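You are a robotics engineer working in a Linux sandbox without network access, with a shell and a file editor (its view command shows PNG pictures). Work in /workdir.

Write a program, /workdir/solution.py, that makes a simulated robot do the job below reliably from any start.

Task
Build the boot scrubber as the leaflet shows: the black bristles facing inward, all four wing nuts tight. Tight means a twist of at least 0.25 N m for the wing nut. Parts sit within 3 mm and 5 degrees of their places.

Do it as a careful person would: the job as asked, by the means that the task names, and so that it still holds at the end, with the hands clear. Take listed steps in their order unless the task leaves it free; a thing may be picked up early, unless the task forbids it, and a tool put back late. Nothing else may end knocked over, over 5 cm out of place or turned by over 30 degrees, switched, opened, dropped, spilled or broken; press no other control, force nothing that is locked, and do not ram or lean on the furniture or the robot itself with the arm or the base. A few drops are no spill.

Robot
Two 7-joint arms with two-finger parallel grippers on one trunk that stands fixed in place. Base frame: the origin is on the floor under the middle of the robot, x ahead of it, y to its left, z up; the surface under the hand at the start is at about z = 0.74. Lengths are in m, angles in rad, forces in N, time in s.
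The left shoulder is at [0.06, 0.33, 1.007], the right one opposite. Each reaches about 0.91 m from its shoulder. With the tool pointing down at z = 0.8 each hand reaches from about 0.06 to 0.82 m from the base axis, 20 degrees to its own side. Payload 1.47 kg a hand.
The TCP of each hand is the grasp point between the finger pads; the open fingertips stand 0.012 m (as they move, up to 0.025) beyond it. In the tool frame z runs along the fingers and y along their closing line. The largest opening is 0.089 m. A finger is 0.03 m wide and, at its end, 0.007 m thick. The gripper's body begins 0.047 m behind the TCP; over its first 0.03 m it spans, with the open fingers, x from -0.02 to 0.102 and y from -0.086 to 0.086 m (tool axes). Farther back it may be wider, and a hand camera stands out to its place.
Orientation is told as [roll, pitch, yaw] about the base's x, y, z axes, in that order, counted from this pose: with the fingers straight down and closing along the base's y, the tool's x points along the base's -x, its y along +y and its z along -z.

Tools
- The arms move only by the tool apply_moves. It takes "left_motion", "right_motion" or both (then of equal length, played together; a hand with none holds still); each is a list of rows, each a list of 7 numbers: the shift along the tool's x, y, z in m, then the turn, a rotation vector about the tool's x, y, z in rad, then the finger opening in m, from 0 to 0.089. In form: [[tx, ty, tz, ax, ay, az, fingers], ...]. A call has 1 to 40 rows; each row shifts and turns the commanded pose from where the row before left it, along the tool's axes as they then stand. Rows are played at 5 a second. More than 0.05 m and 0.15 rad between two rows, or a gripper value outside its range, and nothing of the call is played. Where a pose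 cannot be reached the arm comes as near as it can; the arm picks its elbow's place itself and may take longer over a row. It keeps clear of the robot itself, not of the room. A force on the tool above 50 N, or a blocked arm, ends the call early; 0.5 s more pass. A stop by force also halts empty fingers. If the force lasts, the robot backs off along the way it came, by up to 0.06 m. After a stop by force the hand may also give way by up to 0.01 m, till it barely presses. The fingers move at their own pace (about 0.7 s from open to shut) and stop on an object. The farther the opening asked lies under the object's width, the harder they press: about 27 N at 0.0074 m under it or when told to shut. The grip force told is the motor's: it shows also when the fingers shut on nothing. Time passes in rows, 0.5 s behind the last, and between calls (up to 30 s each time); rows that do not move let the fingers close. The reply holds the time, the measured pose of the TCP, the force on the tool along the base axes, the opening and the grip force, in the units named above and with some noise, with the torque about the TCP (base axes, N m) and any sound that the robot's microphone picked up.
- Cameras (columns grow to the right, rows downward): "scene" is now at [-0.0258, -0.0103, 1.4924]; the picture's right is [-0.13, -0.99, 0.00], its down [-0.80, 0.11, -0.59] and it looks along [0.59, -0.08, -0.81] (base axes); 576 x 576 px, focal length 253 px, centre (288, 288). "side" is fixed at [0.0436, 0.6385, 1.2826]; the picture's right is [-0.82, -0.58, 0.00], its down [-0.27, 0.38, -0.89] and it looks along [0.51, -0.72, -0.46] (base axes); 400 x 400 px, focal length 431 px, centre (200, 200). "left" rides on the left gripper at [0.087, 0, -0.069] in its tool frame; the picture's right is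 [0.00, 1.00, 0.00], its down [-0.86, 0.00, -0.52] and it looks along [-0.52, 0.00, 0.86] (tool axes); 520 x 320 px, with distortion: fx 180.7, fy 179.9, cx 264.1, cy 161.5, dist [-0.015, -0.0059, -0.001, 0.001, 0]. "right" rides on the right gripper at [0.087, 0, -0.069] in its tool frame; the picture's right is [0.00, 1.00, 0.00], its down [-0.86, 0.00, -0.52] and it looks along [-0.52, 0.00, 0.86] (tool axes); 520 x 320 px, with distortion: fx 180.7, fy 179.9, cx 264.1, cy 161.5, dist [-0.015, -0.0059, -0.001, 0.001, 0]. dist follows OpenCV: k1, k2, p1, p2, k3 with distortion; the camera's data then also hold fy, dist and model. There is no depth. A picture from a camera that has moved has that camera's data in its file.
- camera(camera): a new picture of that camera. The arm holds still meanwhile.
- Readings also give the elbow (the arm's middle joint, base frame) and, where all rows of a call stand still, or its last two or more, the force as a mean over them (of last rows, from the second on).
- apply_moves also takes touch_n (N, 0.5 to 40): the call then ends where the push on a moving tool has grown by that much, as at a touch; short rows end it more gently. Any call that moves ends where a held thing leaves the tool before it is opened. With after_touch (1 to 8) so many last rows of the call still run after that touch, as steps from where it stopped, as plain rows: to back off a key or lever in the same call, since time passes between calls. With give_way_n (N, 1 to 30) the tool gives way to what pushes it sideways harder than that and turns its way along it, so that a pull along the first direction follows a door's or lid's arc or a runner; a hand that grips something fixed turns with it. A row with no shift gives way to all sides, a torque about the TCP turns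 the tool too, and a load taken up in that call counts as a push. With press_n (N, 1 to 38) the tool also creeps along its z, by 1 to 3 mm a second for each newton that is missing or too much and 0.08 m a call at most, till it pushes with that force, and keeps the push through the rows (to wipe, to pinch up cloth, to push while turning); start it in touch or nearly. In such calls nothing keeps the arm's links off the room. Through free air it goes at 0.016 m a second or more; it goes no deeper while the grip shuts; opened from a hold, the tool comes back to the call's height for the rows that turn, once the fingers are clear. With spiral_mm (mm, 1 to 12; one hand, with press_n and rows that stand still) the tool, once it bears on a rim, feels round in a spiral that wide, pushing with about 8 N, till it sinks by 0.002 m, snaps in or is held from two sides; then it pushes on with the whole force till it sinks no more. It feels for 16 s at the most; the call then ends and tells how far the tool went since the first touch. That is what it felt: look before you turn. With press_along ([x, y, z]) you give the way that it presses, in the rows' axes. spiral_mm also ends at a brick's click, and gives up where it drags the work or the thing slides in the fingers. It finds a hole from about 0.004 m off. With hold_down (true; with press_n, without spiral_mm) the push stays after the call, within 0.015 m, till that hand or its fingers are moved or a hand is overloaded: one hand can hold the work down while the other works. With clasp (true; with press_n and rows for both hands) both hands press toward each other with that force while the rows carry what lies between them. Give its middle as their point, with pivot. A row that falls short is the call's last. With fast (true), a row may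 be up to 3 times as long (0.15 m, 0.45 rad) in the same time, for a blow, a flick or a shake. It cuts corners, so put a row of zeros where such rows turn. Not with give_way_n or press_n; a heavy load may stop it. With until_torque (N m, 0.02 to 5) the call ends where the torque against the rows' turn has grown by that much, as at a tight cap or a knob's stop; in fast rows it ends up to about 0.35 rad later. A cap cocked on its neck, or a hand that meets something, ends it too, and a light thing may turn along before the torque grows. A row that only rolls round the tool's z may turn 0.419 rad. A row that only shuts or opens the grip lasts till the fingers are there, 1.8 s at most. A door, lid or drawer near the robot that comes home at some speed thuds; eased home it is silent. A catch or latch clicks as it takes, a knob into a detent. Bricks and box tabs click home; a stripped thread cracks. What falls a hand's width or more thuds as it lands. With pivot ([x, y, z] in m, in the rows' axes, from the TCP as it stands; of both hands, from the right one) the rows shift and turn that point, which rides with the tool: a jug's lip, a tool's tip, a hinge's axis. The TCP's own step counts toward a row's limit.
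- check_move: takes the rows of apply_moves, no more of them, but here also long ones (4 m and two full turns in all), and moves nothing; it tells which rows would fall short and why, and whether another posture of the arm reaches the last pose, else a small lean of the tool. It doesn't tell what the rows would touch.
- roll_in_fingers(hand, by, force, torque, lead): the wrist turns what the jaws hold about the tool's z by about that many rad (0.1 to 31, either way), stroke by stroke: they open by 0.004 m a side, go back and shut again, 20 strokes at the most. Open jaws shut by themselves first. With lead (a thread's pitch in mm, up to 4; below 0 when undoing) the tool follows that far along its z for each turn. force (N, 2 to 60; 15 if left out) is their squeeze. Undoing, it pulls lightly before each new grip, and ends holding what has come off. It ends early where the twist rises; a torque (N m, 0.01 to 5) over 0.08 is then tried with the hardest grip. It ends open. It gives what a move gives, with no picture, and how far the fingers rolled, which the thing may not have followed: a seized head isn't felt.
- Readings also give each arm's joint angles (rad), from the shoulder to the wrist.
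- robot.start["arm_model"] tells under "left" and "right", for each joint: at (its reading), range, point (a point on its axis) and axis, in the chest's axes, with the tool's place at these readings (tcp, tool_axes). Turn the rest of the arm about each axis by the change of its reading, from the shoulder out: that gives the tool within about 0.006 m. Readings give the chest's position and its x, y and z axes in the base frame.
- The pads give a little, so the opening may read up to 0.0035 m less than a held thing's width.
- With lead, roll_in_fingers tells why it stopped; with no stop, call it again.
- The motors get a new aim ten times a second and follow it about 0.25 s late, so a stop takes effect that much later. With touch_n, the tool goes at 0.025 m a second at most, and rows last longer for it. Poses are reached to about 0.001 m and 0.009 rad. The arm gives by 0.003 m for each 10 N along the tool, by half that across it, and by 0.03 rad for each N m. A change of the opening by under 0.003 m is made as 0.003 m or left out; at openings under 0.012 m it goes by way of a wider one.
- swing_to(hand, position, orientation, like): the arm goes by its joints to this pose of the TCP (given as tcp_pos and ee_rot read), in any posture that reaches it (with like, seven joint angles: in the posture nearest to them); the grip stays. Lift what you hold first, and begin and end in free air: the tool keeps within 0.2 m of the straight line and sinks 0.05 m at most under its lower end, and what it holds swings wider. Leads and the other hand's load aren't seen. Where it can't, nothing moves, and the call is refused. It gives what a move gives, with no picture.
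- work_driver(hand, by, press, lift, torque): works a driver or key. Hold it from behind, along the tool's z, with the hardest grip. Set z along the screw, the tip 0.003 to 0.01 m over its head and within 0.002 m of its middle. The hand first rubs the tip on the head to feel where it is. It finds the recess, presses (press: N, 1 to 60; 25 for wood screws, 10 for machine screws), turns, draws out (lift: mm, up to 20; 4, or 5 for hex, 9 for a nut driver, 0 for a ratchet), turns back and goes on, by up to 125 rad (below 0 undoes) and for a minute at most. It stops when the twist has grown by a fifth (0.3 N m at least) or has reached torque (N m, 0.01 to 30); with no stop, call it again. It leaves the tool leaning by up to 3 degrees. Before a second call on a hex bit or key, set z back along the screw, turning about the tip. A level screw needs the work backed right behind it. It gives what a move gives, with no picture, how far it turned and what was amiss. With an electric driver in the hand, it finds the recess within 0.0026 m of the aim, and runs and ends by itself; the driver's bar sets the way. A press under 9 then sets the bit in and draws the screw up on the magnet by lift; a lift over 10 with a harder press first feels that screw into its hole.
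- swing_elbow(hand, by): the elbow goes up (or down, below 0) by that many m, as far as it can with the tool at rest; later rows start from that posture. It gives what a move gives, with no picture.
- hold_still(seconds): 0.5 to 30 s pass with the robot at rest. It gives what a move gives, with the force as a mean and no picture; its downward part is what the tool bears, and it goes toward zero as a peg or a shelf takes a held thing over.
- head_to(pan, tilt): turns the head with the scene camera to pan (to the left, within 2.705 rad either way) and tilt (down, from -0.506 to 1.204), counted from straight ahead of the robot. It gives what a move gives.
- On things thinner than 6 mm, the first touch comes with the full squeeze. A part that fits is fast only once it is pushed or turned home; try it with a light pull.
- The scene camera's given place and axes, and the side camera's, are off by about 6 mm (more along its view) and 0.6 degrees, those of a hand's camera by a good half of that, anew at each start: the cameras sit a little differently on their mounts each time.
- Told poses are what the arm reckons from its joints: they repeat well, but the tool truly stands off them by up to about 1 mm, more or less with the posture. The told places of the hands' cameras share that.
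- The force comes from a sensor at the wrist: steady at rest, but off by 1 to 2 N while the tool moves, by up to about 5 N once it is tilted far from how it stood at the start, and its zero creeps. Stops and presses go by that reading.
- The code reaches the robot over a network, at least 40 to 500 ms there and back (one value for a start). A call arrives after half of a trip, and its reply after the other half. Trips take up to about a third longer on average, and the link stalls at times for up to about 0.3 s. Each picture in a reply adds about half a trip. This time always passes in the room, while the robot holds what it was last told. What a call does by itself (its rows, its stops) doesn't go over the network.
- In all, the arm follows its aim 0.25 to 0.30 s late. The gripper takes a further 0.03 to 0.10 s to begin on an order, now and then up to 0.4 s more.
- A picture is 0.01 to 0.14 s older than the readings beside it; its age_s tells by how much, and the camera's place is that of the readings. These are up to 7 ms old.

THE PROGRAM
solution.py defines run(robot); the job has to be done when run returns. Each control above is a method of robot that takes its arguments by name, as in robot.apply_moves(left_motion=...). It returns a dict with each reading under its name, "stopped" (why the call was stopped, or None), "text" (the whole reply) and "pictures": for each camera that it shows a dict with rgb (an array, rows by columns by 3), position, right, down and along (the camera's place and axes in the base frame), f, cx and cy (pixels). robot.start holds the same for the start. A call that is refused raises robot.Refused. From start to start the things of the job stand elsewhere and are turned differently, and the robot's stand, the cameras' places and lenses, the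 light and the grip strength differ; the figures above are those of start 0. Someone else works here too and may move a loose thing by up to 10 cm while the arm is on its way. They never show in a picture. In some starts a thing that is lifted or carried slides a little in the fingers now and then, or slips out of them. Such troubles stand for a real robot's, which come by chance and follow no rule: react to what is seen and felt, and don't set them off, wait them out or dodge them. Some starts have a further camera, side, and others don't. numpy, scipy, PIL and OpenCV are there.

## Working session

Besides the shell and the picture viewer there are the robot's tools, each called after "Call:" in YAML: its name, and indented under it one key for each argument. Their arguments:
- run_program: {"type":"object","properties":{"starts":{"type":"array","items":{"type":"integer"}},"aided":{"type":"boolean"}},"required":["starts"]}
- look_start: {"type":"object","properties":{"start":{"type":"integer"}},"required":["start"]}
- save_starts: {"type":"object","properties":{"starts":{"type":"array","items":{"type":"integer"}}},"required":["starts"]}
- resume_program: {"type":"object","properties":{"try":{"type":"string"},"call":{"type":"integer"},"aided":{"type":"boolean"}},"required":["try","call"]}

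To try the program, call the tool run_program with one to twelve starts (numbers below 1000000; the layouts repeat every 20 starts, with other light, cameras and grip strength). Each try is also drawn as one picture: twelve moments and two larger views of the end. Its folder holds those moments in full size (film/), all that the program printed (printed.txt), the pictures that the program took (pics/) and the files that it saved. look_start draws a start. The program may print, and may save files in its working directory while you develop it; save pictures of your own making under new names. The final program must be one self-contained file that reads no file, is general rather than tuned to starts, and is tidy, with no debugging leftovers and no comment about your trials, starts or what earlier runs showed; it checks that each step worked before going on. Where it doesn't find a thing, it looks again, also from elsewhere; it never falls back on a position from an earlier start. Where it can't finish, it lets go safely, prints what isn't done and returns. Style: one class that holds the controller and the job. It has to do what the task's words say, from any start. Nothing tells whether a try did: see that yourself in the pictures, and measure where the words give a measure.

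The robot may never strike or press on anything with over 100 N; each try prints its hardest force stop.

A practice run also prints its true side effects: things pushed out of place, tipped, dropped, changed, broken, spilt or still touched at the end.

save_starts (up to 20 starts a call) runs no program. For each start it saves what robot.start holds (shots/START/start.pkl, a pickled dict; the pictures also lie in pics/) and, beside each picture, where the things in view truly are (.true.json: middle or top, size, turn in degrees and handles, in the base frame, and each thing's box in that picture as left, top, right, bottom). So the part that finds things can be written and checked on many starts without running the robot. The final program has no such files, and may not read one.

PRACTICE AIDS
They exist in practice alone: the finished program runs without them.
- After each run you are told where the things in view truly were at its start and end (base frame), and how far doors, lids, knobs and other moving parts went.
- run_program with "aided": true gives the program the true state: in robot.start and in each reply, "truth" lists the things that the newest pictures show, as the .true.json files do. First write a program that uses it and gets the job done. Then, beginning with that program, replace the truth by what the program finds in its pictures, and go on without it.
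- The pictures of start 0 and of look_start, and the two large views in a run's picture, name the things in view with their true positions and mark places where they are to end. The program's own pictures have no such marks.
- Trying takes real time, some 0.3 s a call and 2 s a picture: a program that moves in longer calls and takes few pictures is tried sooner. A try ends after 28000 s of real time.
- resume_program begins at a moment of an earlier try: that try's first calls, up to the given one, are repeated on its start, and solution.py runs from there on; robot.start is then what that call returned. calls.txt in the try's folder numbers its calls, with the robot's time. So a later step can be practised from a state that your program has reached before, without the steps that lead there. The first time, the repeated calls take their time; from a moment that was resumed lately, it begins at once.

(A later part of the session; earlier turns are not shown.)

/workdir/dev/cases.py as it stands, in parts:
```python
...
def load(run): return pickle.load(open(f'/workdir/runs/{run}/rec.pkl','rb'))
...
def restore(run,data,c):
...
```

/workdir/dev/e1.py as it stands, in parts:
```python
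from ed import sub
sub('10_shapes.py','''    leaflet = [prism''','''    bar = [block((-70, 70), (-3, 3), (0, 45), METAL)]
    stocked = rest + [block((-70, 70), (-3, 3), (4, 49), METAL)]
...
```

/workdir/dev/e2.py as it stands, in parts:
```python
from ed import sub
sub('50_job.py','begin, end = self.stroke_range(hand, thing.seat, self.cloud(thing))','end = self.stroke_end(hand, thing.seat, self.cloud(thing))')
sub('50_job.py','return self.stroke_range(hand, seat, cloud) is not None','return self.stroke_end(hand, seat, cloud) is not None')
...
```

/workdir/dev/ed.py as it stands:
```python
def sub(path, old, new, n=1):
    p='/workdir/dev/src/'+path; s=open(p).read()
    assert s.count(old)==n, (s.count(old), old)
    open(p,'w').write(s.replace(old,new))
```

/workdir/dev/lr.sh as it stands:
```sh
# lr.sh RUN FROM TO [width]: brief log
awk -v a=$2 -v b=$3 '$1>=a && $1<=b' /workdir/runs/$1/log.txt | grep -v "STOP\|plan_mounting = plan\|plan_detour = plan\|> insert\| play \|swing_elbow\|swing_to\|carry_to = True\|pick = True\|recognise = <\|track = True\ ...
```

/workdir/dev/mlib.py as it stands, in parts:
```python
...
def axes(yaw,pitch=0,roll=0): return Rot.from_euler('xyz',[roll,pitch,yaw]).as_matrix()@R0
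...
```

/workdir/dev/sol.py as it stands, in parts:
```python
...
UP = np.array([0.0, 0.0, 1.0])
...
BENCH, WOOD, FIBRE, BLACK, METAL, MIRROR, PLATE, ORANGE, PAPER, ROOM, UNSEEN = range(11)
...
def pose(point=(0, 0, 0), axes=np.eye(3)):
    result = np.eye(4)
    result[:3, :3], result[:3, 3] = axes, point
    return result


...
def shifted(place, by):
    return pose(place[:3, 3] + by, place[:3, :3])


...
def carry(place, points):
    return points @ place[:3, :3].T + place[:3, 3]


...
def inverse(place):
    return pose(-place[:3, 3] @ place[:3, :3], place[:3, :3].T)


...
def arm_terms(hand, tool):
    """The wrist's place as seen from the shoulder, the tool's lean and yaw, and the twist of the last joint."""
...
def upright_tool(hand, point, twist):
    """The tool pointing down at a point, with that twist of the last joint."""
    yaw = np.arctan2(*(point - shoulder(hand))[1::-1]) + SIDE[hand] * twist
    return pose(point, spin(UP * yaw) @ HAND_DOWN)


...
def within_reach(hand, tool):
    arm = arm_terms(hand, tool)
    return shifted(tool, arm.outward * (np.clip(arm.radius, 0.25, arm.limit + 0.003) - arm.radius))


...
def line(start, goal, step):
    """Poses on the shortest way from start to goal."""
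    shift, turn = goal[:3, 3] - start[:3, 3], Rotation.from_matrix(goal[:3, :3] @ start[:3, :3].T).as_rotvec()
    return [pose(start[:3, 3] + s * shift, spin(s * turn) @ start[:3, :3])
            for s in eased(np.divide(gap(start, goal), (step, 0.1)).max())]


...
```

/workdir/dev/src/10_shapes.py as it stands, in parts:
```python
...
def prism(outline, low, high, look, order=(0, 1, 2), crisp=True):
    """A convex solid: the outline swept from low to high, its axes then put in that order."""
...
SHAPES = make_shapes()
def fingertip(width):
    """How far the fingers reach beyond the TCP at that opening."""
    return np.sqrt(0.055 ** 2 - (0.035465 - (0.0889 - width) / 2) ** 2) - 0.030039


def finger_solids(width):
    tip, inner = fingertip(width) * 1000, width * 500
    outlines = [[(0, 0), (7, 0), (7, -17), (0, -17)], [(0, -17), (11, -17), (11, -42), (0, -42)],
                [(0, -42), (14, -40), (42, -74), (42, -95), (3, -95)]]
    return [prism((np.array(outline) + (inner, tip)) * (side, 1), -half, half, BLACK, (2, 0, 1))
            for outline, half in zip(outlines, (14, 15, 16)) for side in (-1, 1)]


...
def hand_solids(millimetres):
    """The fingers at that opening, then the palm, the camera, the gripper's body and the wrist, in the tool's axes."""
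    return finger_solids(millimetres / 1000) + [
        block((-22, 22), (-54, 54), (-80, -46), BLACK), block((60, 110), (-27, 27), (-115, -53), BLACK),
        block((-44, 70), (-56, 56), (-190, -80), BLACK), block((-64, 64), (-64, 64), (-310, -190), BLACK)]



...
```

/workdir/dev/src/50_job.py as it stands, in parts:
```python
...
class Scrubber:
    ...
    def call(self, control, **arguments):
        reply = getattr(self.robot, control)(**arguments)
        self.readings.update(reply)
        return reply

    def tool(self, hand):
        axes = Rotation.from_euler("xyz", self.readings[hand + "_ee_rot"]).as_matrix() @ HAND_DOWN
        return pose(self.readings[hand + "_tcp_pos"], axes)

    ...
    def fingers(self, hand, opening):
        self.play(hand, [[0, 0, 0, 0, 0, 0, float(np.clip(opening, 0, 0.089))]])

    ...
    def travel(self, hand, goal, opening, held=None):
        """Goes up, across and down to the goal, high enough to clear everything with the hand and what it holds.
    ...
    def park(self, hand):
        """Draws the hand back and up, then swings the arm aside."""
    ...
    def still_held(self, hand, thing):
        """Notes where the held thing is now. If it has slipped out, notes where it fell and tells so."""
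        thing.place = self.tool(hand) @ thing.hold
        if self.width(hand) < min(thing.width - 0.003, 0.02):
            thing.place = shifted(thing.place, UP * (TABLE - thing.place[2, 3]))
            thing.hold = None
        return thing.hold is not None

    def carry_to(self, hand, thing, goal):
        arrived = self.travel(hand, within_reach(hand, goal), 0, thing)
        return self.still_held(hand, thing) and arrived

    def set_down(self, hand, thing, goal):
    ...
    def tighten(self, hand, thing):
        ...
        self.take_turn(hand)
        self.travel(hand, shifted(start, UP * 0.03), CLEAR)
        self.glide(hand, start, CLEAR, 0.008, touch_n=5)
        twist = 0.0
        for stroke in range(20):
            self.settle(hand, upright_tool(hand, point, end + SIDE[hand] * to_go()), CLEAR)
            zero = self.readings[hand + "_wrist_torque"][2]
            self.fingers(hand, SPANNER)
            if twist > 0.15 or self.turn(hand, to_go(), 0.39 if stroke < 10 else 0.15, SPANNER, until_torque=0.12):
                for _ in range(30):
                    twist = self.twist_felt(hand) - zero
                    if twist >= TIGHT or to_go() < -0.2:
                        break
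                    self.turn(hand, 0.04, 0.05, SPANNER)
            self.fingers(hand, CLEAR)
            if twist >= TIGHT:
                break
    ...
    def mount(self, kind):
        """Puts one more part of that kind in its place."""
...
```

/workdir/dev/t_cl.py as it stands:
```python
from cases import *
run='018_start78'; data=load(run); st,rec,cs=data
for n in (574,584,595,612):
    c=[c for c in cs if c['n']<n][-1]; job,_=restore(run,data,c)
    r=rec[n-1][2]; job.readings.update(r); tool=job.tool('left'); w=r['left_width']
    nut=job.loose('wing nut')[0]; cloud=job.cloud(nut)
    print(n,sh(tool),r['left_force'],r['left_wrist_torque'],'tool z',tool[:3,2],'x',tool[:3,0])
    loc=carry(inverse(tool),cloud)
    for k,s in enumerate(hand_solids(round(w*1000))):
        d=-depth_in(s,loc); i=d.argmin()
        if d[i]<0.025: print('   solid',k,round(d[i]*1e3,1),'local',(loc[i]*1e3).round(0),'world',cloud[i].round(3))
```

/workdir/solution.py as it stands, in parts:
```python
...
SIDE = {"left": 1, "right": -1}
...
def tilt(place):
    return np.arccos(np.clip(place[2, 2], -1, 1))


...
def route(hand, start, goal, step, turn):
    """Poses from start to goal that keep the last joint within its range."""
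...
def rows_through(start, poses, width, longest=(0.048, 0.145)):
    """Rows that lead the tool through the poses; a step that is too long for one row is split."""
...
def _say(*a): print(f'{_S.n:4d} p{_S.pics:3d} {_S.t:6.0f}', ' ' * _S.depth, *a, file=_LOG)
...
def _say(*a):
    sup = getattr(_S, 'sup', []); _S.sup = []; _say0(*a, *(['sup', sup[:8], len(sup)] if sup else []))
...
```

```bash
cd /workdir; for r in runs/01[2-8]_*; do n=$(grep -c "pick = True  wing nut" $r/log.txt); s=$(grep -c "\(carry_to\|measure_hold\|insert\) = False  wing nut" $r/log.txt); o=$(grep -c "carry_to = False  [sm]" $r/log.txt); [ $n -gt 0 ] && echo -n "${r#runs/}:$n/$s/$o  "; done; echo; grep -H "\(carry_to\|measure_hold\|insert\) = False  wing nut" runs/01[2-8]_*/log.txt | sed 's/runs.//; s/.log.txt//; s/ hold<.*ERR/ ERR/; s/ cpu.*//' | cut -c1-150 | head -50
```

```text
012_start0:4/0/0  012_start12:4/0/0  012_start17:3/0/0  012_start2:6/0/1  012_start3:4/0/0  012_start5:4/0/0  012_start7:5/1/0  012_start8:4/0/0  013_start11:4/0/0  013_start15:5/0/0  013_start4:6/0/0  013_start6:3/0/0  013_start9:5/0/0  015_start41:3/20/0  015_start44:6/0/0  015_start46:4/0/0  015_start49:5/0/0  015_start50:5/0/0  015_start53:4/0/2  015_start54:4/0/0  015_start55:23/3/0  015_start56:4/0/0  015_start59:4/0/0  017_start41:4/1/0  017_start46:6/0/0  017_start50:5/0/1  017_start51:5/0/0  017_start55:6/0/1  017_start58:12/8/3  018_start61:4/0/0  018_start62:4/1/0  018_start63:4/0/0  018_start65:4/0/0  018_start67:4/0/0  018_start70:5/0/0  018_start75:6/0/0  018_start77:4/0/0  018_start78:5/2/0  
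012_start7: 331 p 76    592   insert = False  wing nut<0.5189 -0.0825 0.8624 y2.1 t5.7> hold<0.0048 0.0003 0.0002 y90.1 t5.7>
015_start41: 606 p132   1195    measure_hold = False  wing nut<0.4043 -0.0866 0.8334 y-122.2 t1.2> ERR[ 2.2 -0.8  0.8] tt0
015_start41: 622 p136   1217    measure_hold = False  wing nut<0.4037 -0.0867 0.8336 y-121.3 t0.5> ERR[ 1.6 -0.6  1. ] tt0
015_start41: 640 p140   1236    measure_hold = False  wing nut<0.4041 -0.0869 0.8335 y-120.8 t0.5> ERR[ 2.1 -0.9  1. ] tt0
015_start41: 656 p144   1256    measure_hold = False  wing nut<0.4038 -0.0866 0.8338 y-122.3 t0.4> ERR[ 1.7 -0.6  1.3] tt0
015_start41: 673 p148   1279    measure_hold = False  wing nut<0.4036 -0.0867 0.8332 y-121.5 t0.4> ERR[ 1.6 -0.7  0.7] tt0
015_start41: 689 p152   1300    measure_hold = False  wing nut<0.4038 -0.0868 0.8334 y-121.1 t0.4> ERR[ 1.7 -0.7  0.9] tt0
015_start41: 704 p156   1320    measure_hold = False  wing nut<0.4041 -0.0874 0.8331 y-121.4 t0.4> ERR[ 2.1 -0.3  0.6] tt0
015_start41: 721 p160   1344    measure_hold = False  wing nut<0.4037 -0.0873 0.8333 y-121.1 t0.5> ERR[ 1.7 -0.2  0.7] tt0
015_start41: 736 p164   1364    measure_hold = False  wing nut<0.4042 -0.0875 0.8338 y-120.3 t0.4> ERR[2.2 0.5 1.2] tt0
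015_start41: 751 p168   1384    measure_hold = False  wing nut<0.4034 -0.0881 0.8335 y-122.3 t0.4> ERR[ 1.3 -0.   1. ] tt0
015_start41: 766 p172   1406    measure_hold = False  wing nut<0.4036 -0.0886 0.8334 y-120.0 t0.4> ERR[ 1.6 -0.5  0.9] tt0
015_start41: 781 p176   1427    measure_hold = False  wing nut<0.4032 -0.0884 0.8337 y-121.5 t0.3> ERR[ 1.2 -0.4  1.2] tt0
015_start41: 800 p180   1449    measure_hold = False  wing nut<0.4030 -0.0884 0.8329 y-121.4 t0.3> ERR[1.9 0.6 0.4] tt0
015_start41: 816 p184   1467    measure_hold = False  wing nut<0.4031 -0.0896 0.8331 y-120.2 t0.3> ERR[ 2.1 -0.6  0.6] tt0
015_start41: 832 p188   1487    measure_hold = False  wing nut<0.4031 -0.0898 0.8337 y-122.3 t0.3> ERR[ 2.1 -0.7  1.1] tt0
015_start41: 847 p192   1508    measure_hold = False  wing nut<0.4028 -0.0900 0.8332 y-121.0 t0.3> ERR[1.8 0.1 0.7] tt0
015_start41: 865 p196   1531    measure_hold = False  wing nut<0.4023 -0.0901 0.8338 y-120.9 t0.3> ERR[ 1.3 -0.   1.3] tt0
015_start41: 881 p200   1552    measure_hold = False  wing nut<0.4033 -0.0909 0.8337 y-119.6 t0.3> ERR[ 2.3 -0.8  1.1] tt0
015_start41: 897 p204   1574    measure_hold = False  wing nut<0.4028 -0.0904 0.8332 y-120.2 t0.3> ERR[ 1.7 -0.3  0.7] tt0
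015_start41: 912 p208   1594    measure_hold = False  wing nut<0.4026 -0.0906 0.8333 y-120.2 t0.3> ERR[1.6 1.4 0.7] tt0
015_start55: 506 p 86    973    carry_to = False  wing nut<0.4932 -0.2149 0.7400 y9.3 t93.8>
015_start55: 520 p 90   1008    carry_to = False  wing nut<0.5379 -0.0505 0.7400 y11.5 t0.1>
015_start55: 520 p 90   1008   insert = False  wing nut<0.5379 -0.0505 0.7400 y11.5 t0.1>
017_start41: 460 p 74    818    measure_hold = False  wing nut<0.4306 0.0419 0.8345 y147.5 t2.2> ERR[3.3 1.6 2. ] tt0
017_start58: 570 p101   1057    carry_to = False  wing nut<0.6360 -0.3735 0.7400 y-63.6 t1.0>
017_start58: 594 p109   1105    carry_to = False  wing nut<0.6760 -0.4653 0.7400 y32.2 t152.8>
017_start58: 723 p141   1324    measure_hold = False  wing nut<0.6217 0.1445 0.8809 y-90.6 t0.3> ERR[-0.3  0.5  0.3] tt10
017_start58: 723 p141   1324   insert = False  wing nut<0.6217 0.1445 0.8809 y-90.6 t0.3> hold<0.0000 -0.0010 -0.0328 y90.0 t0.0>
017_start58: 752 p148   1383    measure_hold = False  wing nut<0.6222 0.1455 0.8576 y-90.3 t0.4> ERR[ 1.3 -0.5  1.1] tt12
017_start58: 752 p148   1383   insert = False  wing nut<0.6222 0.1455 0.8576 y-90.3 t0.4> hold<-0.0002 -0.0011 -0.0328 y90.0 t0.1>
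017_start58: 774 p153   1424    measure_hold = False  wing nut<0.6226 0.1453 0.8809 y-90.1 t0.1> ERR[1.5 0.3 1.3] tt11
017_start58: 774 p153   1424   insert = False  wing nut<0.6226 0.1453 0.8809 y-90.1 t0.1> hold<0.0000 -0.0009 -0.0335 y90.0 t0.0>
018_start62: 179 p 56    378    measure_hold = False  wing nut<0.3148 0.1905 0.7406 y-80.4 t0.0> ERR[-0.2 -0.5  0. ] tt0
018_start78: 600 p100   1163    measure_hold = False  wing nut<0.5250 -0.1252 0.7406 y120.2 t0.1> ERR[ 4.9 -9.2 -3.9] tt28
018_start78: 632 p107   1228    carry_to = False  wing nut<0.5225 0.2386 0.7400 y177.6 t0.6>
```

```bash
cd /workdir/dev; cat > e3.py <<'EOF'
from ed import sub
sub('10_shapes.py','''    """The fingers at that opening, then the palm, the camera, the gripper's body and the wrist, in the tool's axes."""
    return finger_solids(millimetres / 1000) + [
''','''    """The fingers at that opening, then knuckles, palm, camera, body and wrist, in the tool's axes."""
    tip, inner, outer = fingertip(millimetres / 1000) * 1000, millimetres / 2, 57 + millimetres / 3
    knuckle = np.array([(inner + 14, -38), (outer - 6, -59), (outer, -70), (outer, -95), (inner, -95)]) + (0, tip)
    return finger_solids(millimetres / 1000) + [prism(knuckle * (side, 1), -14, 14, BLACK, (2, 0, 1)) for side in (-1, 1)] + [
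''')
sub('50_job.py','0.39 if stroke < 10 else 0.15','0.39 if stroke < 10 else 0.08')
sub('50_job.py','''    def carry_to(self, hand, thing, goal):
        arrived = self.travel(hand, within_reach(hand, goal), 0, thing)
        return self.still_held(hand, thing) and arrived
''','''    def way_round(self, hand, goal):
        """Stops that keep a nut away from the gaps between the brushes, out of which no finger could fetch it."""
        start, back, twist = self.tool(hand), inverse(self.frame.place), arm_terms(hand, goal).twist
        posts = [within_reach(hand, upright_tool(hand, carry(self.frame.place, np.array([x, y, 0.17])), twist))
                 for x in (-0.13, 0, 0.13) for y in (-0.135, 0.135)]

        def cost(stops):
            corners = carry(back, np.array([start, *stops, goal])[:, :3, 3])[:, :2]
            x, y = abs(np.linspace(corners[:-1], corners[1:], 40)).T
            over_gaps = ((0.02 < x) & (x < 0.11) & (y < 0.1)).mean(1)
            return np.linalg.norm(np.diff(corners, axis=0), axis=1) @ (1 + 8 * over_gaps) + 0.03 * len(stops)

        return min((stops for count in range(3) for stops in itertools.permutations(posts, count)), key=cost)

    def carry_to(self, hand, thing, goal):
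        """Takes the held thing to where the tool is at that pose. Tells whether it got there, still held."""
        for stop in [*(self.way_round(hand, goal) if thing.kind == "wing nut" else ()), goal]:
            arrived = self.travel(hand, within_reach(hand, stop), 0, thing)
            if not self.still_held(hand, thing):
                return False
        return arrived
''')
EOF
python e3.py; sh mk.sh; python t_cl.py; cat > t_way.py <<'EOF'
from cases import *
import glob,os,cv2
ims=[]
for run in sorted(glob.glob('/workdir/runs/018_*'))[:9]:
    run=os.path.basename(run); data=load(run); st,rec,cs=data
    im=np.full((400,400,3),255,np.uint8); px=lambda p:(int(200-p[1]*400),int(400-(p[0]-0.0)*400))
    for c in cs:
        if c['name']=='insert' and c['args'][0].kind=='wing nut':
            job,(thing,plan)=restore(run,data,c); hand=plan.hand
            goal=job.frame.place@shifted(plan.local,UP*0.04)@inverse(c['args'][0].hold)
            way=[job.tool(hand),*job.way_round(hand,goal),goal]
            for a,b in zip(way,way[1:]): cv2.line(im,px(a[:3,3]),px(b[:3,3]),(0,0,255) if hand=='right' else (0,160,0),1)
    for t in job.things:
        for s in SHAPES[t.kind].solids: cv2.polylines(im,[cv2.convexHull(np.array([px(q) for q in carry(t.place,s.corners)]))],True,(120,120,120))
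    cv2.polylines(im,[cv2.convexHull(np.array([px(q) for q in job.bench.corners]))],True,(200,0,0))
    ims.append(im[60:360])
cv2.imwrite('/workdir/view/a0.png',np.vstack([np.hstack(ims[i:i+3]) for i in (0,3,6)]))
EOF
python t_way.py
```

```text
574 <0.5237 -0.1349 0.7905 y-151 t165> [-0.2, -0.4, 0.6] [0.06, -0.05, 0.01] tool z [ 0.0836  0.2537 -0.9637] x [-0.8536 -0.4808 -0.2006]
   solid 1 15.5 local [-30.  50.  12.] world [ 0.524 -0.076  0.794]
   solid 3 13.9 local [-25.  52.  12.] world [ 0.519 -0.076  0.794]
   solid 5 5.8 local [ -7.  75. -50.] world [ 0.487 -0.081  0.853]
   solid 7 -0.8 local [ -4.  72. -45.] world [ 0.486 -0.084  0.847]
   solid 8 18.4 local [ -4.  72. -45.] world [ 0.486 -0.084  0.847]
584 <0.5225 -0.1361 0.7867 y30 t164> [-0.8, -2.2, 0.0] [0.15, -0.11, 0.11] tool z [ 0.0817  0.255  -0.9635] x [0.8509 0.4856 0.2006]
   solid 0 18.2 local [ 32. -51.   9.] world [ 0.524 -0.076  0.794]
   solid 2 14.7 local [ 28. -53.   8.] world [ 0.519 -0.076  0.794]
   solid 4 5.6 local [  8. -75. -50.] world [ 0.486 -0.083  0.849]
   solid 6 -1.3 local [  6. -73. -48.] world [ 0.486 -0.084  0.847]
   solid 8 17.7 local [ 24. -70. -28.] world [ 0.504 -0.074  0.831]
   solid 9 19.9 local [130. -40. -35.] world [ 0.61  -0.049  0.854]
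595 <0.5276 -0.1302 0.7769 y-150 t169> [1.2, -2.9, 2.9] [0.35, 0.07, 0.0] tool z [-0.0977  0.1639 -0.9816] x [-0.8643 -0.5029  0.002 ]
   solid 1 9.1 local [-20.  31.  32.] world [ 0.527 -0.089  0.751]
   solid 3 13.8 local [-29.  48.  -8.] world [ 0.529 -0.076  0.794]
   solid 5 3.8 local [-20.  60. -41.] world [ 0.519 -0.076  0.829]
   solid 7 -2.8 local [-11.  65. -40.] world [ 0.509 -0.076  0.829]
   solid 8 4.5 local [-24.  58. -42.] world [ 0.524 -0.076  0.829]
   solid 10 20.1 local [ 11.  76. -63.] world [ 0.487 -0.081  0.853]
612 <0.5179 -0.1275 0.7759 y-147 t155> [-0.8, 0.0, 0.3] [0.01, -0.1, -0.01] tool z [ 0.2259  0.3575 -0.9062] x [-0.7754 -0.497  -0.3894]
   solid 1 8.8 local [ 9. 41. 31.] world [ 0.494 -0.089  0.751]
   solid 3 10.8 local [-26.  49.   0.] world [ 0.509 -0.076  0.794]
   solid 5 6.3 local [-22.  69. -49.] world [ 0.483 -0.079  0.84 ]
   solid 7 2.2 local [-16.  72. -38.] world [ 0.479 -0.076  0.828]
   solid 8 11.2 local [-25.  65. -56.] world [ 0.486 -0.084  0.847]
   solid 9 19.0 local [114. -40. -34.] world [ 0.445 -0.227  0.756]
   solid 10 19.3 local [-27.  71. -61.] world [ 0.483 -0.08   0.853]
```

View /workdir/view/a0.png

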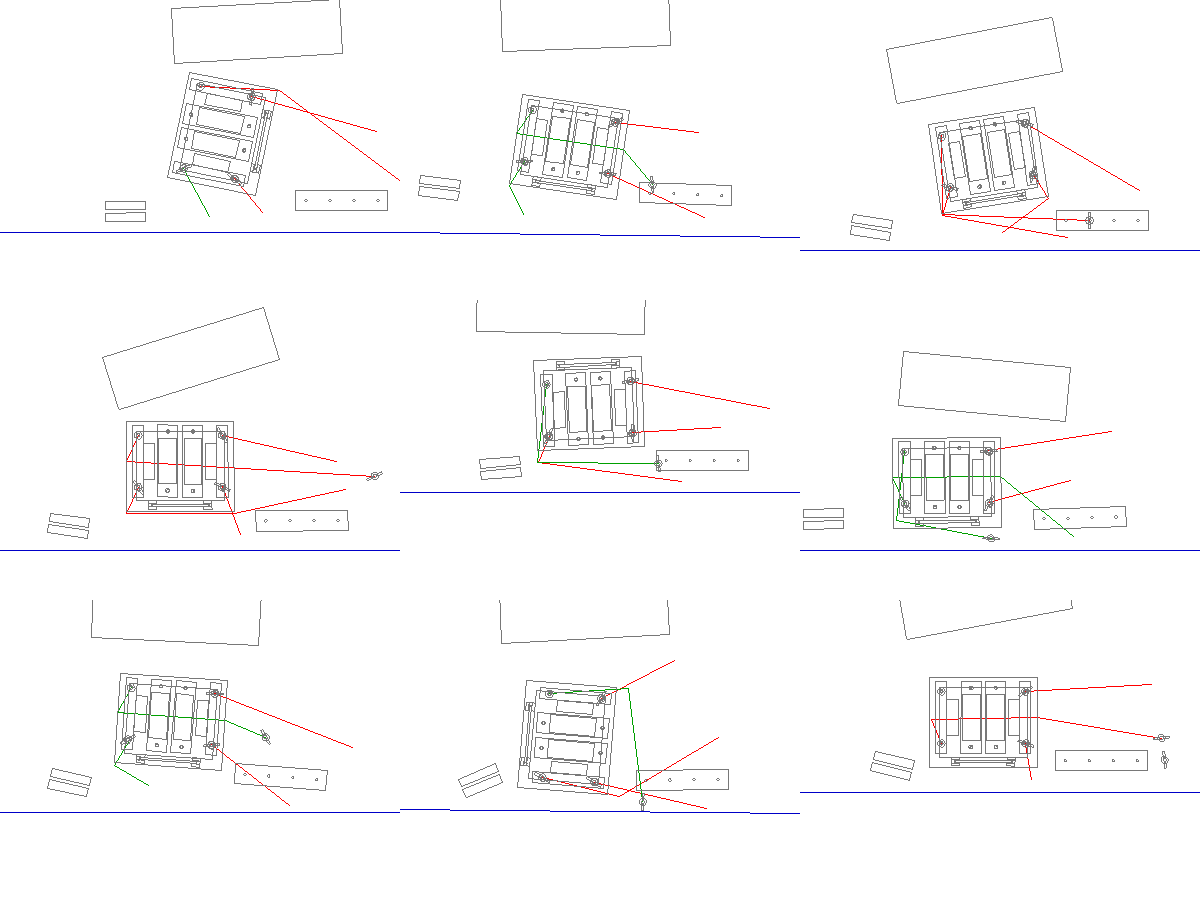

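```bash
cd /workdir/dev; python - <<'EOF'
from ed import sub
sub('50_job.py','for x in (-0.13, 0, 0.13) for y in (-0.135, 0.135)]','for x in (-0.145, 0, 0.125) for y in (-0.135, 0.135)]')
sub('50_job.py','over_gaps = ((0.02 < x) & (x < 0.11) & (y < 0.1)).mean(1)','over_gaps = ((0.02 < x) & (x < 0.12) & (y < 0.1)).mean(1)')
EOF
cat > mkres.py <<'EOF'
# mkres.py RUN KIND INDEX: prints a tail that restores the beliefs at that mount call
import sys,pickle,base64
from cases import *
run,kind,k=sys.argv[1],sys.argv[2],int(sys.argv[3])
st,rec,cs=load(run)
c=[c for c in cs if c['name']=='mount' and c['args'][0]==kind][k]
print('call',c['n'],file=sys.stderr)
print('_STATE=%r'%base64.b64encode(pickle.dumps((c['things'],c['bench'],c['corr'],c['read']))).decode())
print('''
def _restore(job):
    import base64
    job.things,job.bench,job.corrections,read=_pk.loads(base64.b64decode(_STATE)); job.readings={**read,**job.readings}
    job.frame=next(t for t in job.things if t.kind=='frame'); job.frame_sure=True
''')
EOF
cat > x6.py <<'EOF'
def _TEST(job):
    _restore(job)
    rng=np.random.default_rng(_SEED); S=Record(armed=False)
    play=job.play; carry_to=job.carry_to
    def ct(hand,thing,goal):
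        if S.armed and tilt(thing.place)<0.3:
            S.armed=False
            stop=lambda x,y: within_reach(hand,upright_tool(hand,carry(job.frame.place,np.array([x,y,0.17])),arm_terms(hand,job.tool(hand)).twist))
            x=_LANES.pop(0); s=np.sign(carry(inverse(job.frame.place),job.tool(hand)[:3,3])[1])
            job.travel(hand,stop(x,0.135*s),0,thing)
            rows=rows_through(job.tool(hand),route(hand,job.tool(hand),stop(x,-0.135*s),0.035,0.13),0)
            k=int(rng.integers(2,len(rows)-5))
            for r in rows[k:k+3]: r[6]=0.07
            job.call('apply_moves',**{hand+'_motion':rows}); job.fingers(hand,0)
            _say('DROP',x,k,len(rows))
            return job.still_held(hand,thing)
        return carry_to(hand,thing,goal)
    job.carry_to=ct
    for k in range(4):
        S.armed=True
        try: job.mount('wing nut')
        except RuntimeError as e: _say('FAILED',e)
    for h in SIDE: job.park(h)
EOF
sh mk.sh; python mkres.py 018_start65 "wing nut" 0 >> ../solution.py; echo "_SEED=1; _LANES=[0,0,0,0]" >> ../solution.py; cat x6.py >> ../solution.py
```

```text
call 181
```

Call:
resume_program:
  try: "018_start65"
  call: 181
  aided: true

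```text
start 65: the program ran to its end; ended at 3226 s after 1391 calls; force stops 0; side effects: porch hand brush tipped; porch hand brush was pushed out of place; picture: runs/019_start65/film.png
truly, at the start (base frame, m): scrubber frame middle [0.434, 0.049, 0.794], turned -90.0 degrees; sole brush middle [0.375, 0.295, 0.761], turned 4.0 degrees; side brush middle [0.527, 0.371, 0.76], turned -54.0 degrees; sole brush middle [0.485, -0.134, 0.761], turned -88.0 degrees; side brush middle [0.45, -0.26, 0.76], turned 84.0 degrees; mud bar middle [0.285, 0.328, 0.766], turned -99.0 degrees; wing nut middle [0.41, -0.436, 0.751], turned -64.0 degrees; wing nut middle [0.447, -0.341, 0.751], turned -139.0 degrees; wing nut middle [0.264, -0.102, 0.751], turned -74.0 degrees; wing nut middle [0.377, -0.363, 0.751], turned 0.0 degrees; peg board middle [0.299, -0.255, 0.748], turned -90.0 degrees; slotted rest middle [0.285, 0.328, 0.748], turned -99.0 degrees
truly, at the end (base frame, m): scrubber frame middle [0.435, 0.049, 0.794], turned -90.0 degrees; sole brush middle [0.449, 0.08, 0.773], turned -90.0 degrees; side brush middle [0.449, 0.14, 0.812], turned -91.0 degrees; sole brush middle [0.447, 0.018, 0.773], turned -90.0 degrees; side brush middle [0.446, -0.042, 0.812], turned 89.0 degrees; mud bar middle [0.337, 0.05, 0.774], turned -90.0 degrees; wing nut middle [0.512, -0.056, 0.843], turned -55.0 degrees; wing nut middle [0.382, -0.055, 0.843], turned -115.0 degrees; wing nut middle [0.424, 0.104, 0.794], turned 180.0 degrees; wing nut middle [0.514, 0.154, 0.843], turned 154.0 degrees; slotted rest middle [0.283, 0.328, 0.748], turned -98.0 degrees; peg board middle [0.299, -0.255, 0.748], turned -90.0 degrees
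```

```bash
cd /workdir; sh dev/lr.sh 019_start65 0 1400 | grep -v "CHECK\|recognise = None\|^ *[0-9]* p *[0-9]* [0-9]* lower\|tighten" | cut -c1-150 | awk 'NR<=110'
```

```text
 0 p 0 0 > mount N
 6 p 2 397 inspect N<.264 -.102 .739 y106 t0> ERR[ 0 0. -1.4] tt0
 7 p 2 397 PICK plan(right c0 seat0 ax0 w0.041 op0.055 gc0 <.264 -.102 .766 y-164 t180> tw0 -> <.383 -.055 .867 y-179 t180> tw0.7)
 14 p 4 410 mh N<.264 -.101 .760 y105 t0> hold<-.000 -.000 -.027 y90 t0> ERR[0 0 0.5] tt0
 17 p 4 420 DROP 0 4 13
 17 p 4 420 insert = False N<.447 .184 .740 y110 t0>
 26 p 8 434 inspect = False N<.447 .184 .740 y110 t0> ERR[ -1 213 -89.5] tt0
 30 p 9 443 plan_mounting = None N<.513 -.027 .747 y-131 t54>
 34 p 11 457 inspect N<.446 -.341 .739 y40 t0> ERR[-0 -0 -0.9] tt0
 36 p 11 457 PICK plan(right c0 seat0 ax0 w0.041 op0.055 gc0 <.446 -.341 .767 y-49 t180> tw4 -> <.382 -.055 .867 y-0 t180> tw3.8)
 43 p 13 470 mh N<.447 -.341 .760 y41 t0> hold<-.000 .000 -.027 y-90 t0> ERR[ 0 -0 0.4] tt0
 45 p 14 475 mh N<.381 -.056 .881 y89 t0> hold<-.000 .000 -.027 y-90 t0> ERR[ 0 -0 0.7] tt1
 47 p 15 479 mh N<.381 -.056 .854 y89 t0> hold<-.000 -.000 -.026 y-90 t0> ERR[ 0 -0 0.5] tt0
 49 p 15 485 insert N<.382 -.055 .840 y90 t0> hold<-.000 -.000 -.026 y-90 t0>
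 55 p 17 494 inspect N<.381 -.055 .839 y89 t0> ERR[ 0 0 -0.2] tt0
 55 p 17 494 seat_of = 0 N<.381 -.055 .839 y89 t0>
 138 p 19 642 inspect N<.381 -.055 .832 y-115 t0> ERR[ 0 0 -0.5] tt0
 138 p 19 642 seat_of = 0 N<.381 -.055 .832 y-115 t0>
 138 p 19 642 fasten N<.381 -.055 .832 y-115 t0>
 138 p 19 642 mount = None 
 138 p 19 642 > mount N
 138 p 19 642 plan_mounting = None N<.513 -.027 .747 y-131 t54>
 142 p 21 656 inspect N<.376 -.362 .738 y-179 t0> ERR[-0 0 -1.6] tt0
 143 p 21 656 PICK plan(right c0 seat2 ax0 w0.041 op0.055 gc0 <.376 -.362 .766 y-89 t180> tw4 -> <.511 -.055 .867 y-59 t180> tw4.7)
 150 p 23 667 mh N<.377 -.362 .759 y-179 t0> hold<-.000 -.000 -.027 y90 t0> ERR[-0 0 0.2] tt0
 153 p 23 675 DROP 0 5 13
 153 p 23 675 insert = False N<.445 .183 .740 y-121 t0>
 163 p 27 696 inspect = False N<.445 .183 .740 y-121 t0> ERR[ -2 164 -54.5] tt0
 167 p 28 704 plan_mounting = None N<.513 -.027 .747 y-131 t54>
 167 p 28 704 plan_mounting = None N<.482 .021 .745 y55 t11>
 171 p 30 718 inspect N<.409 -.436 .739 y116 t0> ERR[-0 -0 -1.1] tt0
 172 p 30 718 PICK plan(right c0 seat2 ax0 w0.041 op0.055 gc0 <.409 -.436 .767 y26 t180> tw2 -> <.512 -.055 .867 y60 t180> tw2.6)
 179 p 32 727 mh N<.409 -.436 .760 y116 t0> hold<.000 .000 -.027 y-90 t0> ERR[ 0 -0 -0.5] tt0
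 181 p 33 734 mh N<.512 -.055 .880 y150 t0> hold<.000 .000 -.027 y-90 t0> ERR[0 0 0.1] tt0
 183 p 34 738 mh N<.512 -.056 .853 y150 t0> hold<.000 .000 -.027 y-90 t0> ERR[ 0 -0 -0. ] tt0
 185 p 34 743 insert N<.511 -.056 .839 y150 t0> hold<.000 .000 -.027 y-90 t0>
 191 p 36 751 inspect N<.511 -.056 .839 y150 t0> ERR[ 0 -0 -0.2] tt0
 191 p 36 751 seat_of = 2 N<.511 -.056 .839 y150 t0>
 281 p 38 911 inspect N<.511 -.056 .831 y-55 t0> ERR[ 0 -0 -0.7] tt0
 281 p 38 911 seat_of = 2 N<.511 -.056 .831 y-55 t0>
 281 p 38 911 fasten N<.511 -.056 .831 y-55 t0>
 281 p 38 911 mount = None 
 281 p 38 911 > mount N
 281 p 38 911 plan_mounting = None N<.513 -.027 .747 y-131 t54>
 281 p 38 911 plan_mounting = None N<.482 .021 .745 y55 t11>
 286 p 40 930 inspect N<.447 .019 .794 y-22 t1> ERR[-0. 0 0. ] tt0
 291 p 40 935 PICK plan(left c1 seat3 ax0 w0.041 op0.055 gc0 <.447 .022 .825 y67 t168> tw4 -> <.510 .158 .870 y90 t168> tw5.0)
 299 p 41 953 pick = False N<.447 .020 .794 y-20 t1>
 303 p 43 960 inspect N<.447 .018 .795 y-21 t11> ERR[1 0 1. ] tt0
 305 p 43 960 PICK plan(left c1 seat3 ax0 w0.041 op0.055 gc0 <.445 .025 .827 y67 t166> tw4 -> <.513 .155 .872 y90 t176> tw5.1)
 312 p 44 973 pick = False N<.447 .019 .795 y-18 t11>
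 316 p 46 980 inspect N<.446 .019 .795 y-124 t0> ERR[1 0 0.8] tt0
 321 p 46 980 PICK plan(left c4 seat1 ax0 w0.041 op0.048 gc2 <.449 .023 .829 y-34 t170> tw3 -> <.382 .154 .868 y-30 t179> tw3.1)
 328 p 48 991 mh N<.446 .019 .815 y-125 t9> hold<-.000 -.001 -.033 y90 t0> ERR[1 0 2.1] tt0
 331 p 48 999 DROP 0 6 13
 331 p 48 999 insert = False N<.450 .185 .740 y-112 t0>
 343 p 54 1022 inspect N<.442 .068 .803 y-141 t91> ERR[0 0 0.6] tt90
 343 p 54 1022 plan_mounting = None N<.442 .068 .803 y-141 t91>
 348 p 54 1030 PICK plan(right c8 seatNone ax0 w0.041 op0.055 gc0 <.437 .074 .819 y128 t180> tw1 -> <.445 -.164 .766 y60 t118> tw1.9)
 357 p 56 1047 mh N<.441 .069 .822 y-141 t91> hold<.007 .000 -.017 y-90 t91> ERR[-0 1 0.5] tt90
 358 p 56 1056 carry_to = False N<.446 -.153 .740 y149 t30>
 358 p 56 1056 set_down = None N<.446 -.153 .740 y149 t30>
 362 p 58 1065 inspect N<.477 -.136 .748 y70 t90> ERR[ 0 0 -0.5] tt90
 362 p 58 1065 plan_mounting = None N<.477 -.136 .748 y70 t90>
 366 p 58 1065 PICK plan(right c5 seatNone ax0 w0.041 op0.055 gc1 <.494 -.148 .771 y-19 t164> tw3 -> <.470 -.164 .764 y65 t115> tw1.8)
 374 p 59 1082 pick = False N<.478 -.137 .749 y71 t91>
 378 p 61 1088 inspect N<.486 -.144 .751 y126 t101> ERR[-0 -0 0.3] tt90
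 378 p 61 1088 plan_mounting = None N<.486 -.144 .751 y126 t101>
 381 p 61 1088 PICK plan(right c7 seatNone ax0 w0.041 op0.055 gc1 <.505 -.136 .773 y36 t164> tw2 -> <.504 -.164 .767 y116 t119> tw1.1)
 389 p 62 1103 pick = False N<.487 -.143 .750 y125 t101>
 393 p 64 1113 inspect N<.486 -.145 .752 y36 t123> ERR[ 0 -0 -1.8] tt124
 393 p 64 1113 plan_mounting = None N<.486 -.145 .752 y36 t123>
 394 p 64 1113 PICK plan(right c9 seatNone ax0 w0.041 op0.055 gc0 <.493 -.155 .763 y-53 t178> tw4 -> <.500 -.156 .767 y90 t146> tw1.7)
 402 p 66 1124 mh N<.484 -.144 .771 y36 t123> hold<.013 -.000 -.014 y-90 t123> ERR[-0 0 -1.6] tt124
 403 p 66 1129 carry_to = False N<.483 -.154 .740 y95 t120>
 403 p 66 1129 set_down = None N<.483 -.154 .740 y95 t120>
 407 p 68 1135 inspect N<.450 -.107 .740 y-23 t0> ERR[ 0 0 -0.5] tt0
 414 p 68 1141 PICK plan(left c3 seat3 ax0 w0.041 op0.055 gc0 <.447 -.113 .770 y-113 t157> tw2 -> <.513 .147 .870 y-90 t157> tw2.1)
 422 p 70 1157 mh N<.452 -.106 .761 y-22 t0> hold<-.005 -.000 -.030 y-90 t22> ERR[2. 0 1.7] tt1
 425 p 71 1166 mh N<.513 .155 .881 y0 t0> hold<-.005 .000 -.030 y-90 t22> ERR[0 1 1.1] tt0
 427 p 72 1171 mh N<.512 .153 .853 y0 t0> hold<-.005 -.000 -.030 y-90 t22> ERR[0 0 1.2] tt0
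 429 p 72 1177 insert N<.512 .154 .840 y0 t0> hold<-.005 -.000 -.030 y-90 t22>
 435 p 74 1187 inspect N<.512 .154 .840 y-0 t0> ERR[0 0 1.1] tt0
 435 p 74 1187 seat_of = 3 N<.512 .154 .840 y-0 t0>
 521 p 76 1343 inspect N<.512 .154 .833 y153 t0> ERR[0 0 0.6] tt0
 521 p 76 1343 seat_of = 3 N<.512 .154 .833 y153 t0>
 521 p 76 1343 fasten N<.512 .154 .833 y153 t0>
 521 p 76 1343 mount = None 
 521 p 76 1343 > mount N
 521 p 76 1343 plan_mounting = None N<.482 .021 .745 y55 t11>
 535 p 82 1378 inspect N<.449 -.030 .829 y-90 t1> ERR[-0 0. -0.4] tt0
 539 p 82 1383 PICK plan(left c1 seat1 ax0 w0.041 op0.055 gc0 <.448 -.030 .856 y-0 t179> tw3 -> <.381 .154 .867 y0 t178> tw3.6)
 548 p 84 1398 mh N<.449 -.029 .850 y-91 t1> hold<-.000 -.000 -.027 y90 t1> ERR[1 0 0.8] tt0
 550 p 84 1405 SOUND heard: thud
 551 p 84 1406 DROP 0 7 13
 551 p 84 1406 insert = False N<.445 .184 .740 y-69 t1>
 563 p 90 1426 inspect N<.421 .108 .800 y-174 t40> ERR[ 3 -0 10.9] tt155
 567 p 90 1426 PICK plan(left c4 seat1 ax0 w0.039 op0.053 gc1 <.419 .087 .823 y95 t157> tw5 -> <.388 .152 .870 y111 t157> tw5.3)
 575 p 91 1449 pick = False N<.421 .108 .801 y-174 t41>
 587 p 97 1473 inspect N<.422 .104 .798 y0 t20> ERR[ 1 -3 11. ] tt164
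 591 p 97 1473 PICK plan(left c4 seat1 ax0 w0.041 op0.055 gc2 <.419 .089 .836 y89 t156> tw5 -> <.382 .153 .875 y89 t177> tw5.2)
 598 p 98 1490 pick = False N<.421 .104 .798 y1 t20>
 602 p100 1498 inspect N<.424 .104 .797 y-3 t24> ERR[-0 -3 10.5] tt166
 606 p100 1498 PICK plan(left c3 seat1 ax0 w0.041 op0.055 gc0 <.417 .099 .825 y-93 t166> tw2 -> <.382 .159 .869 y-60 t159> tw2.4)
 608 p101 1505 track = False N<.424 .104 .797 y-3 t24> ERR[-0 -3 10.5] tt166
 608 p101 1505 pick = False N<.424 .104 .797 y-3 t24>
 612 p103 1512 inspect N<.420 .103 .799 y18 t41> ERR[ 5 -1 11.6] tt166
 612 p103 1512 plan_mounting = None N<.420 .103 .799 y18 t41>
 614 p103 1512 PICK plan(left c6 seatNone ax1 w0.018 op0.032 gc0 <.430 .097 .829 y7 t166> tw3 -> <.435 .256 .769 y-150 t140> tw0.5)
 619 p104 1533 pick = False N<.419 .103 .800 y14 t42>
```

View /workdir/runs/019_start65/film.png

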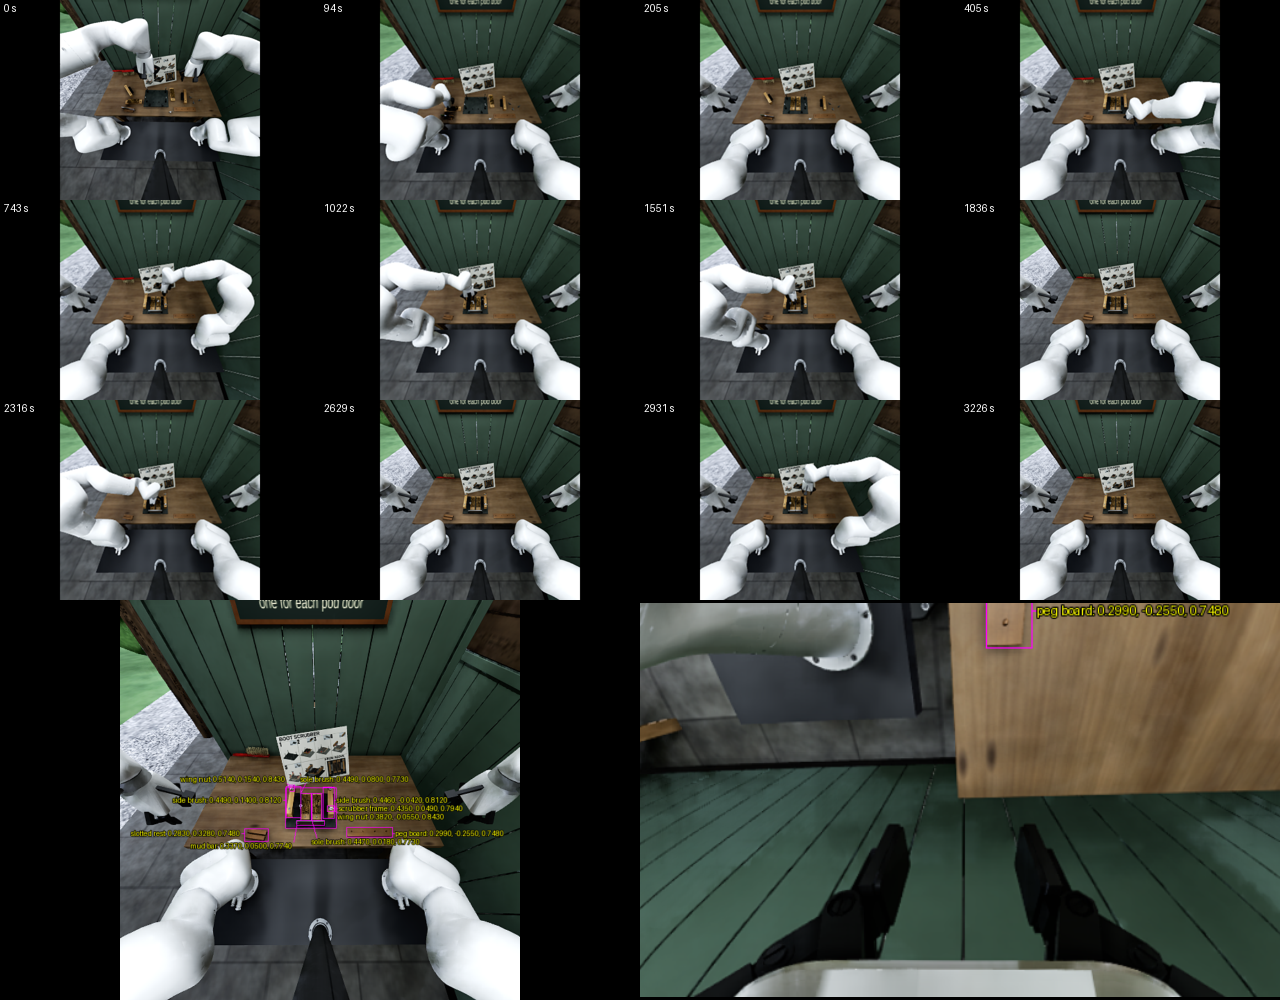

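```bash
cd /workdir; awk '$1>=700 && $1<=1400' runs/019_start65/log.txt | grep "inspect = True\|pick\|SOUND\|STOP\|ARM\|FAILED\|set_down\|Trace" | sed 's/ cpu.*//; s/wing nut/N/g; s/STOP stopped in row//; s/the force on the tool changed.*{/touch {/' | cut -c1-190 | head -70
```

```text
 723 p152   1768   inspect = True  N<0.8209 0.4595 0.7412 y-96.6 t0.0> ERR[306.9 305.5 -91.3] tt0
 724 p152   1768   > pick N<0.8209 0.4595 0.7412 y-96.6 t0.0> plan(left c3.1 seat1 ax0 w0.041 op0.055 gc0.4 <0.8142 0.4603 0.7721 y-6.6 t157.1> tw2.8 -> <0.3810 0.1608 0.8709 y-60.5 t157.1> 
 726 p153   1773   pick = False  N<0.8209 0.4595 0.7412 y-96.6 t0.0>
 949 p254   2271   inspect = True  N<0.4242 0.1021 0.8069 y-178.7 t167.5> ERR[1.  0.  0.7] tt166
 950 p254   2271   > pick N<0.4242 0.1021 0.8069 y-178.7 t167.5> plan(left c17.9 seatNone ax0 w0.041 op0.055 gc1.9 <0.4202 0.0978 0.8181 y-88.7 t176.0> tw2.2 -> <0.4290 0.2570 0.7657 y-120.0
 953 p255   2287     1 (left hand): touch {'touch_n': 6}
 956 p255   2291     4 (left hand): touch {'touch_n': 4}
 957 p255   2292   pick = False  N<0.4239 0.1014 0.8069 y-178.9 t167.5>
 961 p257   2299   inspect = True  N<0.4239 0.1026 0.8062 y-179.3 t170.2> ERR[ 0.8  0.1 -0.1] tt169
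 964 p257   2299   > pick N<0.4239 0.1026 0.8062 y-179.3 t170.2> plan(left c18.2 seatNone ax0 w0.040 op0.054 gc2.4 <0.4170 0.0925 0.8158 y-89.3 t164.6> tw2.3 -> <0.4272 0.2537 0.7692 y-148.6
 968 p258   2319     6 (left hand): touch {'touch_n': 4}
 969 p258   2321   pick = False  N<0.4237 0.1022 0.8063 y-178.6 t170.1>
 973 p260   2327   inspect = True  N<0.4242 0.1029 0.8063 y-178.4 t171.0> ERR[ 1.2  0.2 -0.1] tt170
 975 p260   2327   > pick N<0.4242 0.1029 0.8063 y-178.4 t171.0> plan(left c19.3 seatNone ax0 w0.041 op0.055 gc2.2 <0.4176 0.0976 0.8139 y-88.4 t169.7> tw2.2 -> <0.4260 0.2549 0.7682 y-120.0
 979 p261   2347     5 (left hand): touch {'touch_n': 4}
 980 p261   2348   pick = False  N<0.4240 0.1029 0.8065 y-178.7 t171.0>
 984 p263   2355   inspect = True  N<0.4241 0.1030 0.8058 y-179.5 t172.3> ERR[1.1 0.1 0.4] tt173
 985 p263   2355   > pick N<0.4241 0.1030 0.8058 y-179.5 t172.3> plan(left c19.6 seatNone ax0 w0.041 op0.055 gc1.9 <0.4198 0.0975 0.8165 y-89.5 t174.9> tw2.2 -> <0.4305 0.2531 0.7663 y-150.0
 989 p264   2375     7 (left hand): touch {'touch_n': 4}
 993 p264   2381   pick = False  N<0.4237 0.1031 0.8057 y-179.6 t172.5>
 997 p266   2388   inspect = True  N<0.4248 0.1040 0.8044 y-179.8 t175.8> ERR[ 0.4 -0.6 -0. ] tt180
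1130 p328   2686   inspect = True  N<0.4241 0.1064 0.7941 y-178.3 t10.7> ERR[ 0.3  0.5 10.4] tt180
1132 p328   2686   > pick N<0.4241 0.1064 0.7941 y-178.3 t10.7> plan(left c5.0 seat1 ax0 w0.041 op0.055 gc0.4 <0.4247 0.0974 0.8238 y91.4 t157.1> tw5.5 -> <0.3844 0.1515 0.8708 y89.6 t167.7>
1135 p329   2699   pick = False  N<0.4241 0.1064 0.7941 y-178.3 t10.7>
1139 p331   2706   inspect = True  N<0.4243 0.1050 0.7951 y-179.0 t7.8> ERR[ 0.2 -0.4 11.5] tt180
1140 p331   2706   > pick N<0.4243 0.1050 0.7951 y-179.0 t7.8> plan(left c4.4 seat1 ax0 w0.041 op0.055 gc0.2 <0.4241 0.1001 0.8240 y-88.8 t168.5> tw2.2 -> <0.3844 0.1549 0.8693 y-90.5 t176.3
1143 p332   2716     2 (left hand): touch {'touch_n': 6}
1146 p332   2720     2 (left hand): touch {'touch_n': 6}
1147 p332   2721   pick = False  N<0.4244 0.1044 0.7950 y-176.6 t7.8>
1389 p445   3220  FAILED no loose N was found
```

```bash
cd /workdir; python dev/pv.py 019_start65 149 150 151 152 153 154; cat dev/pv.py | head -30; ls shots | tr '\n' ' '; python - <<'EOF'
import json,glob
for s in range(20):
    f=glob.glob(f'/workdir/shots/{s}/pics/*scene*.true.json')
    if not f: continue
    d=json.load(open(f[0])); d=d if isinstance(d,list) else d.get('things',d)
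    print(s,[ (o['name'],o.get('centre',o.get('middle')),o.get('size')) for o in d if 'hand' in o['name']], len(d))
EOF
```

```text
import sys, os, cv2, numpy as np
def files(run): return [f'/workdir/runs/{run}/pics/'+f for f in sorted(os.listdir(f'/workdir/runs/{run}/pics'), key=lambda f:int(f.split('_')[0])) if f.endswith('png') and not f.startswith('000')]
if __name__=='__main__':
    ims=[]
    for a in sys.argv[1:]:
        if '_start' in a: fs=files(a); run=a; continue
        im=cv2.imread(fs[int(a)-1]); im=cv2.resize(im,(780,480) if im.shape[1]==520 else (480,480),interpolation=cv2.INTER_CUBIC); cv2.putText(im,run+' p'+a,(3,14),0,.5,(0,255,255),1); ims.append(im)
    M=np.zeros((-(-len(ims)//2)*480,1560 if len(ims)>1 else 780,3),np.uint8)
    for k,i in enumerate(ims): M[k//2*480:k//2*480+480,k%2*780:k%2*780+i.shape[1]]=i
    cv2.imwrite('/workdir/view/a0.png',M)
0 1 10 11 12 13 14 15 16 17 18 19 2 3 4 5 6 7 8 9 0 [] 13
1 [] 12
2 [] 12
3 [] 13
4 [] 12
5 [] 12
6 [] 12
7 [] 12
8 [] 13
9 [] 13
10 [] 13
11 [] 12
12 [] 13
13 [] 13
14 [] 13
15 [] 12
16 [] 12
17 [] 12
18 [] 12
19 [] 12
```

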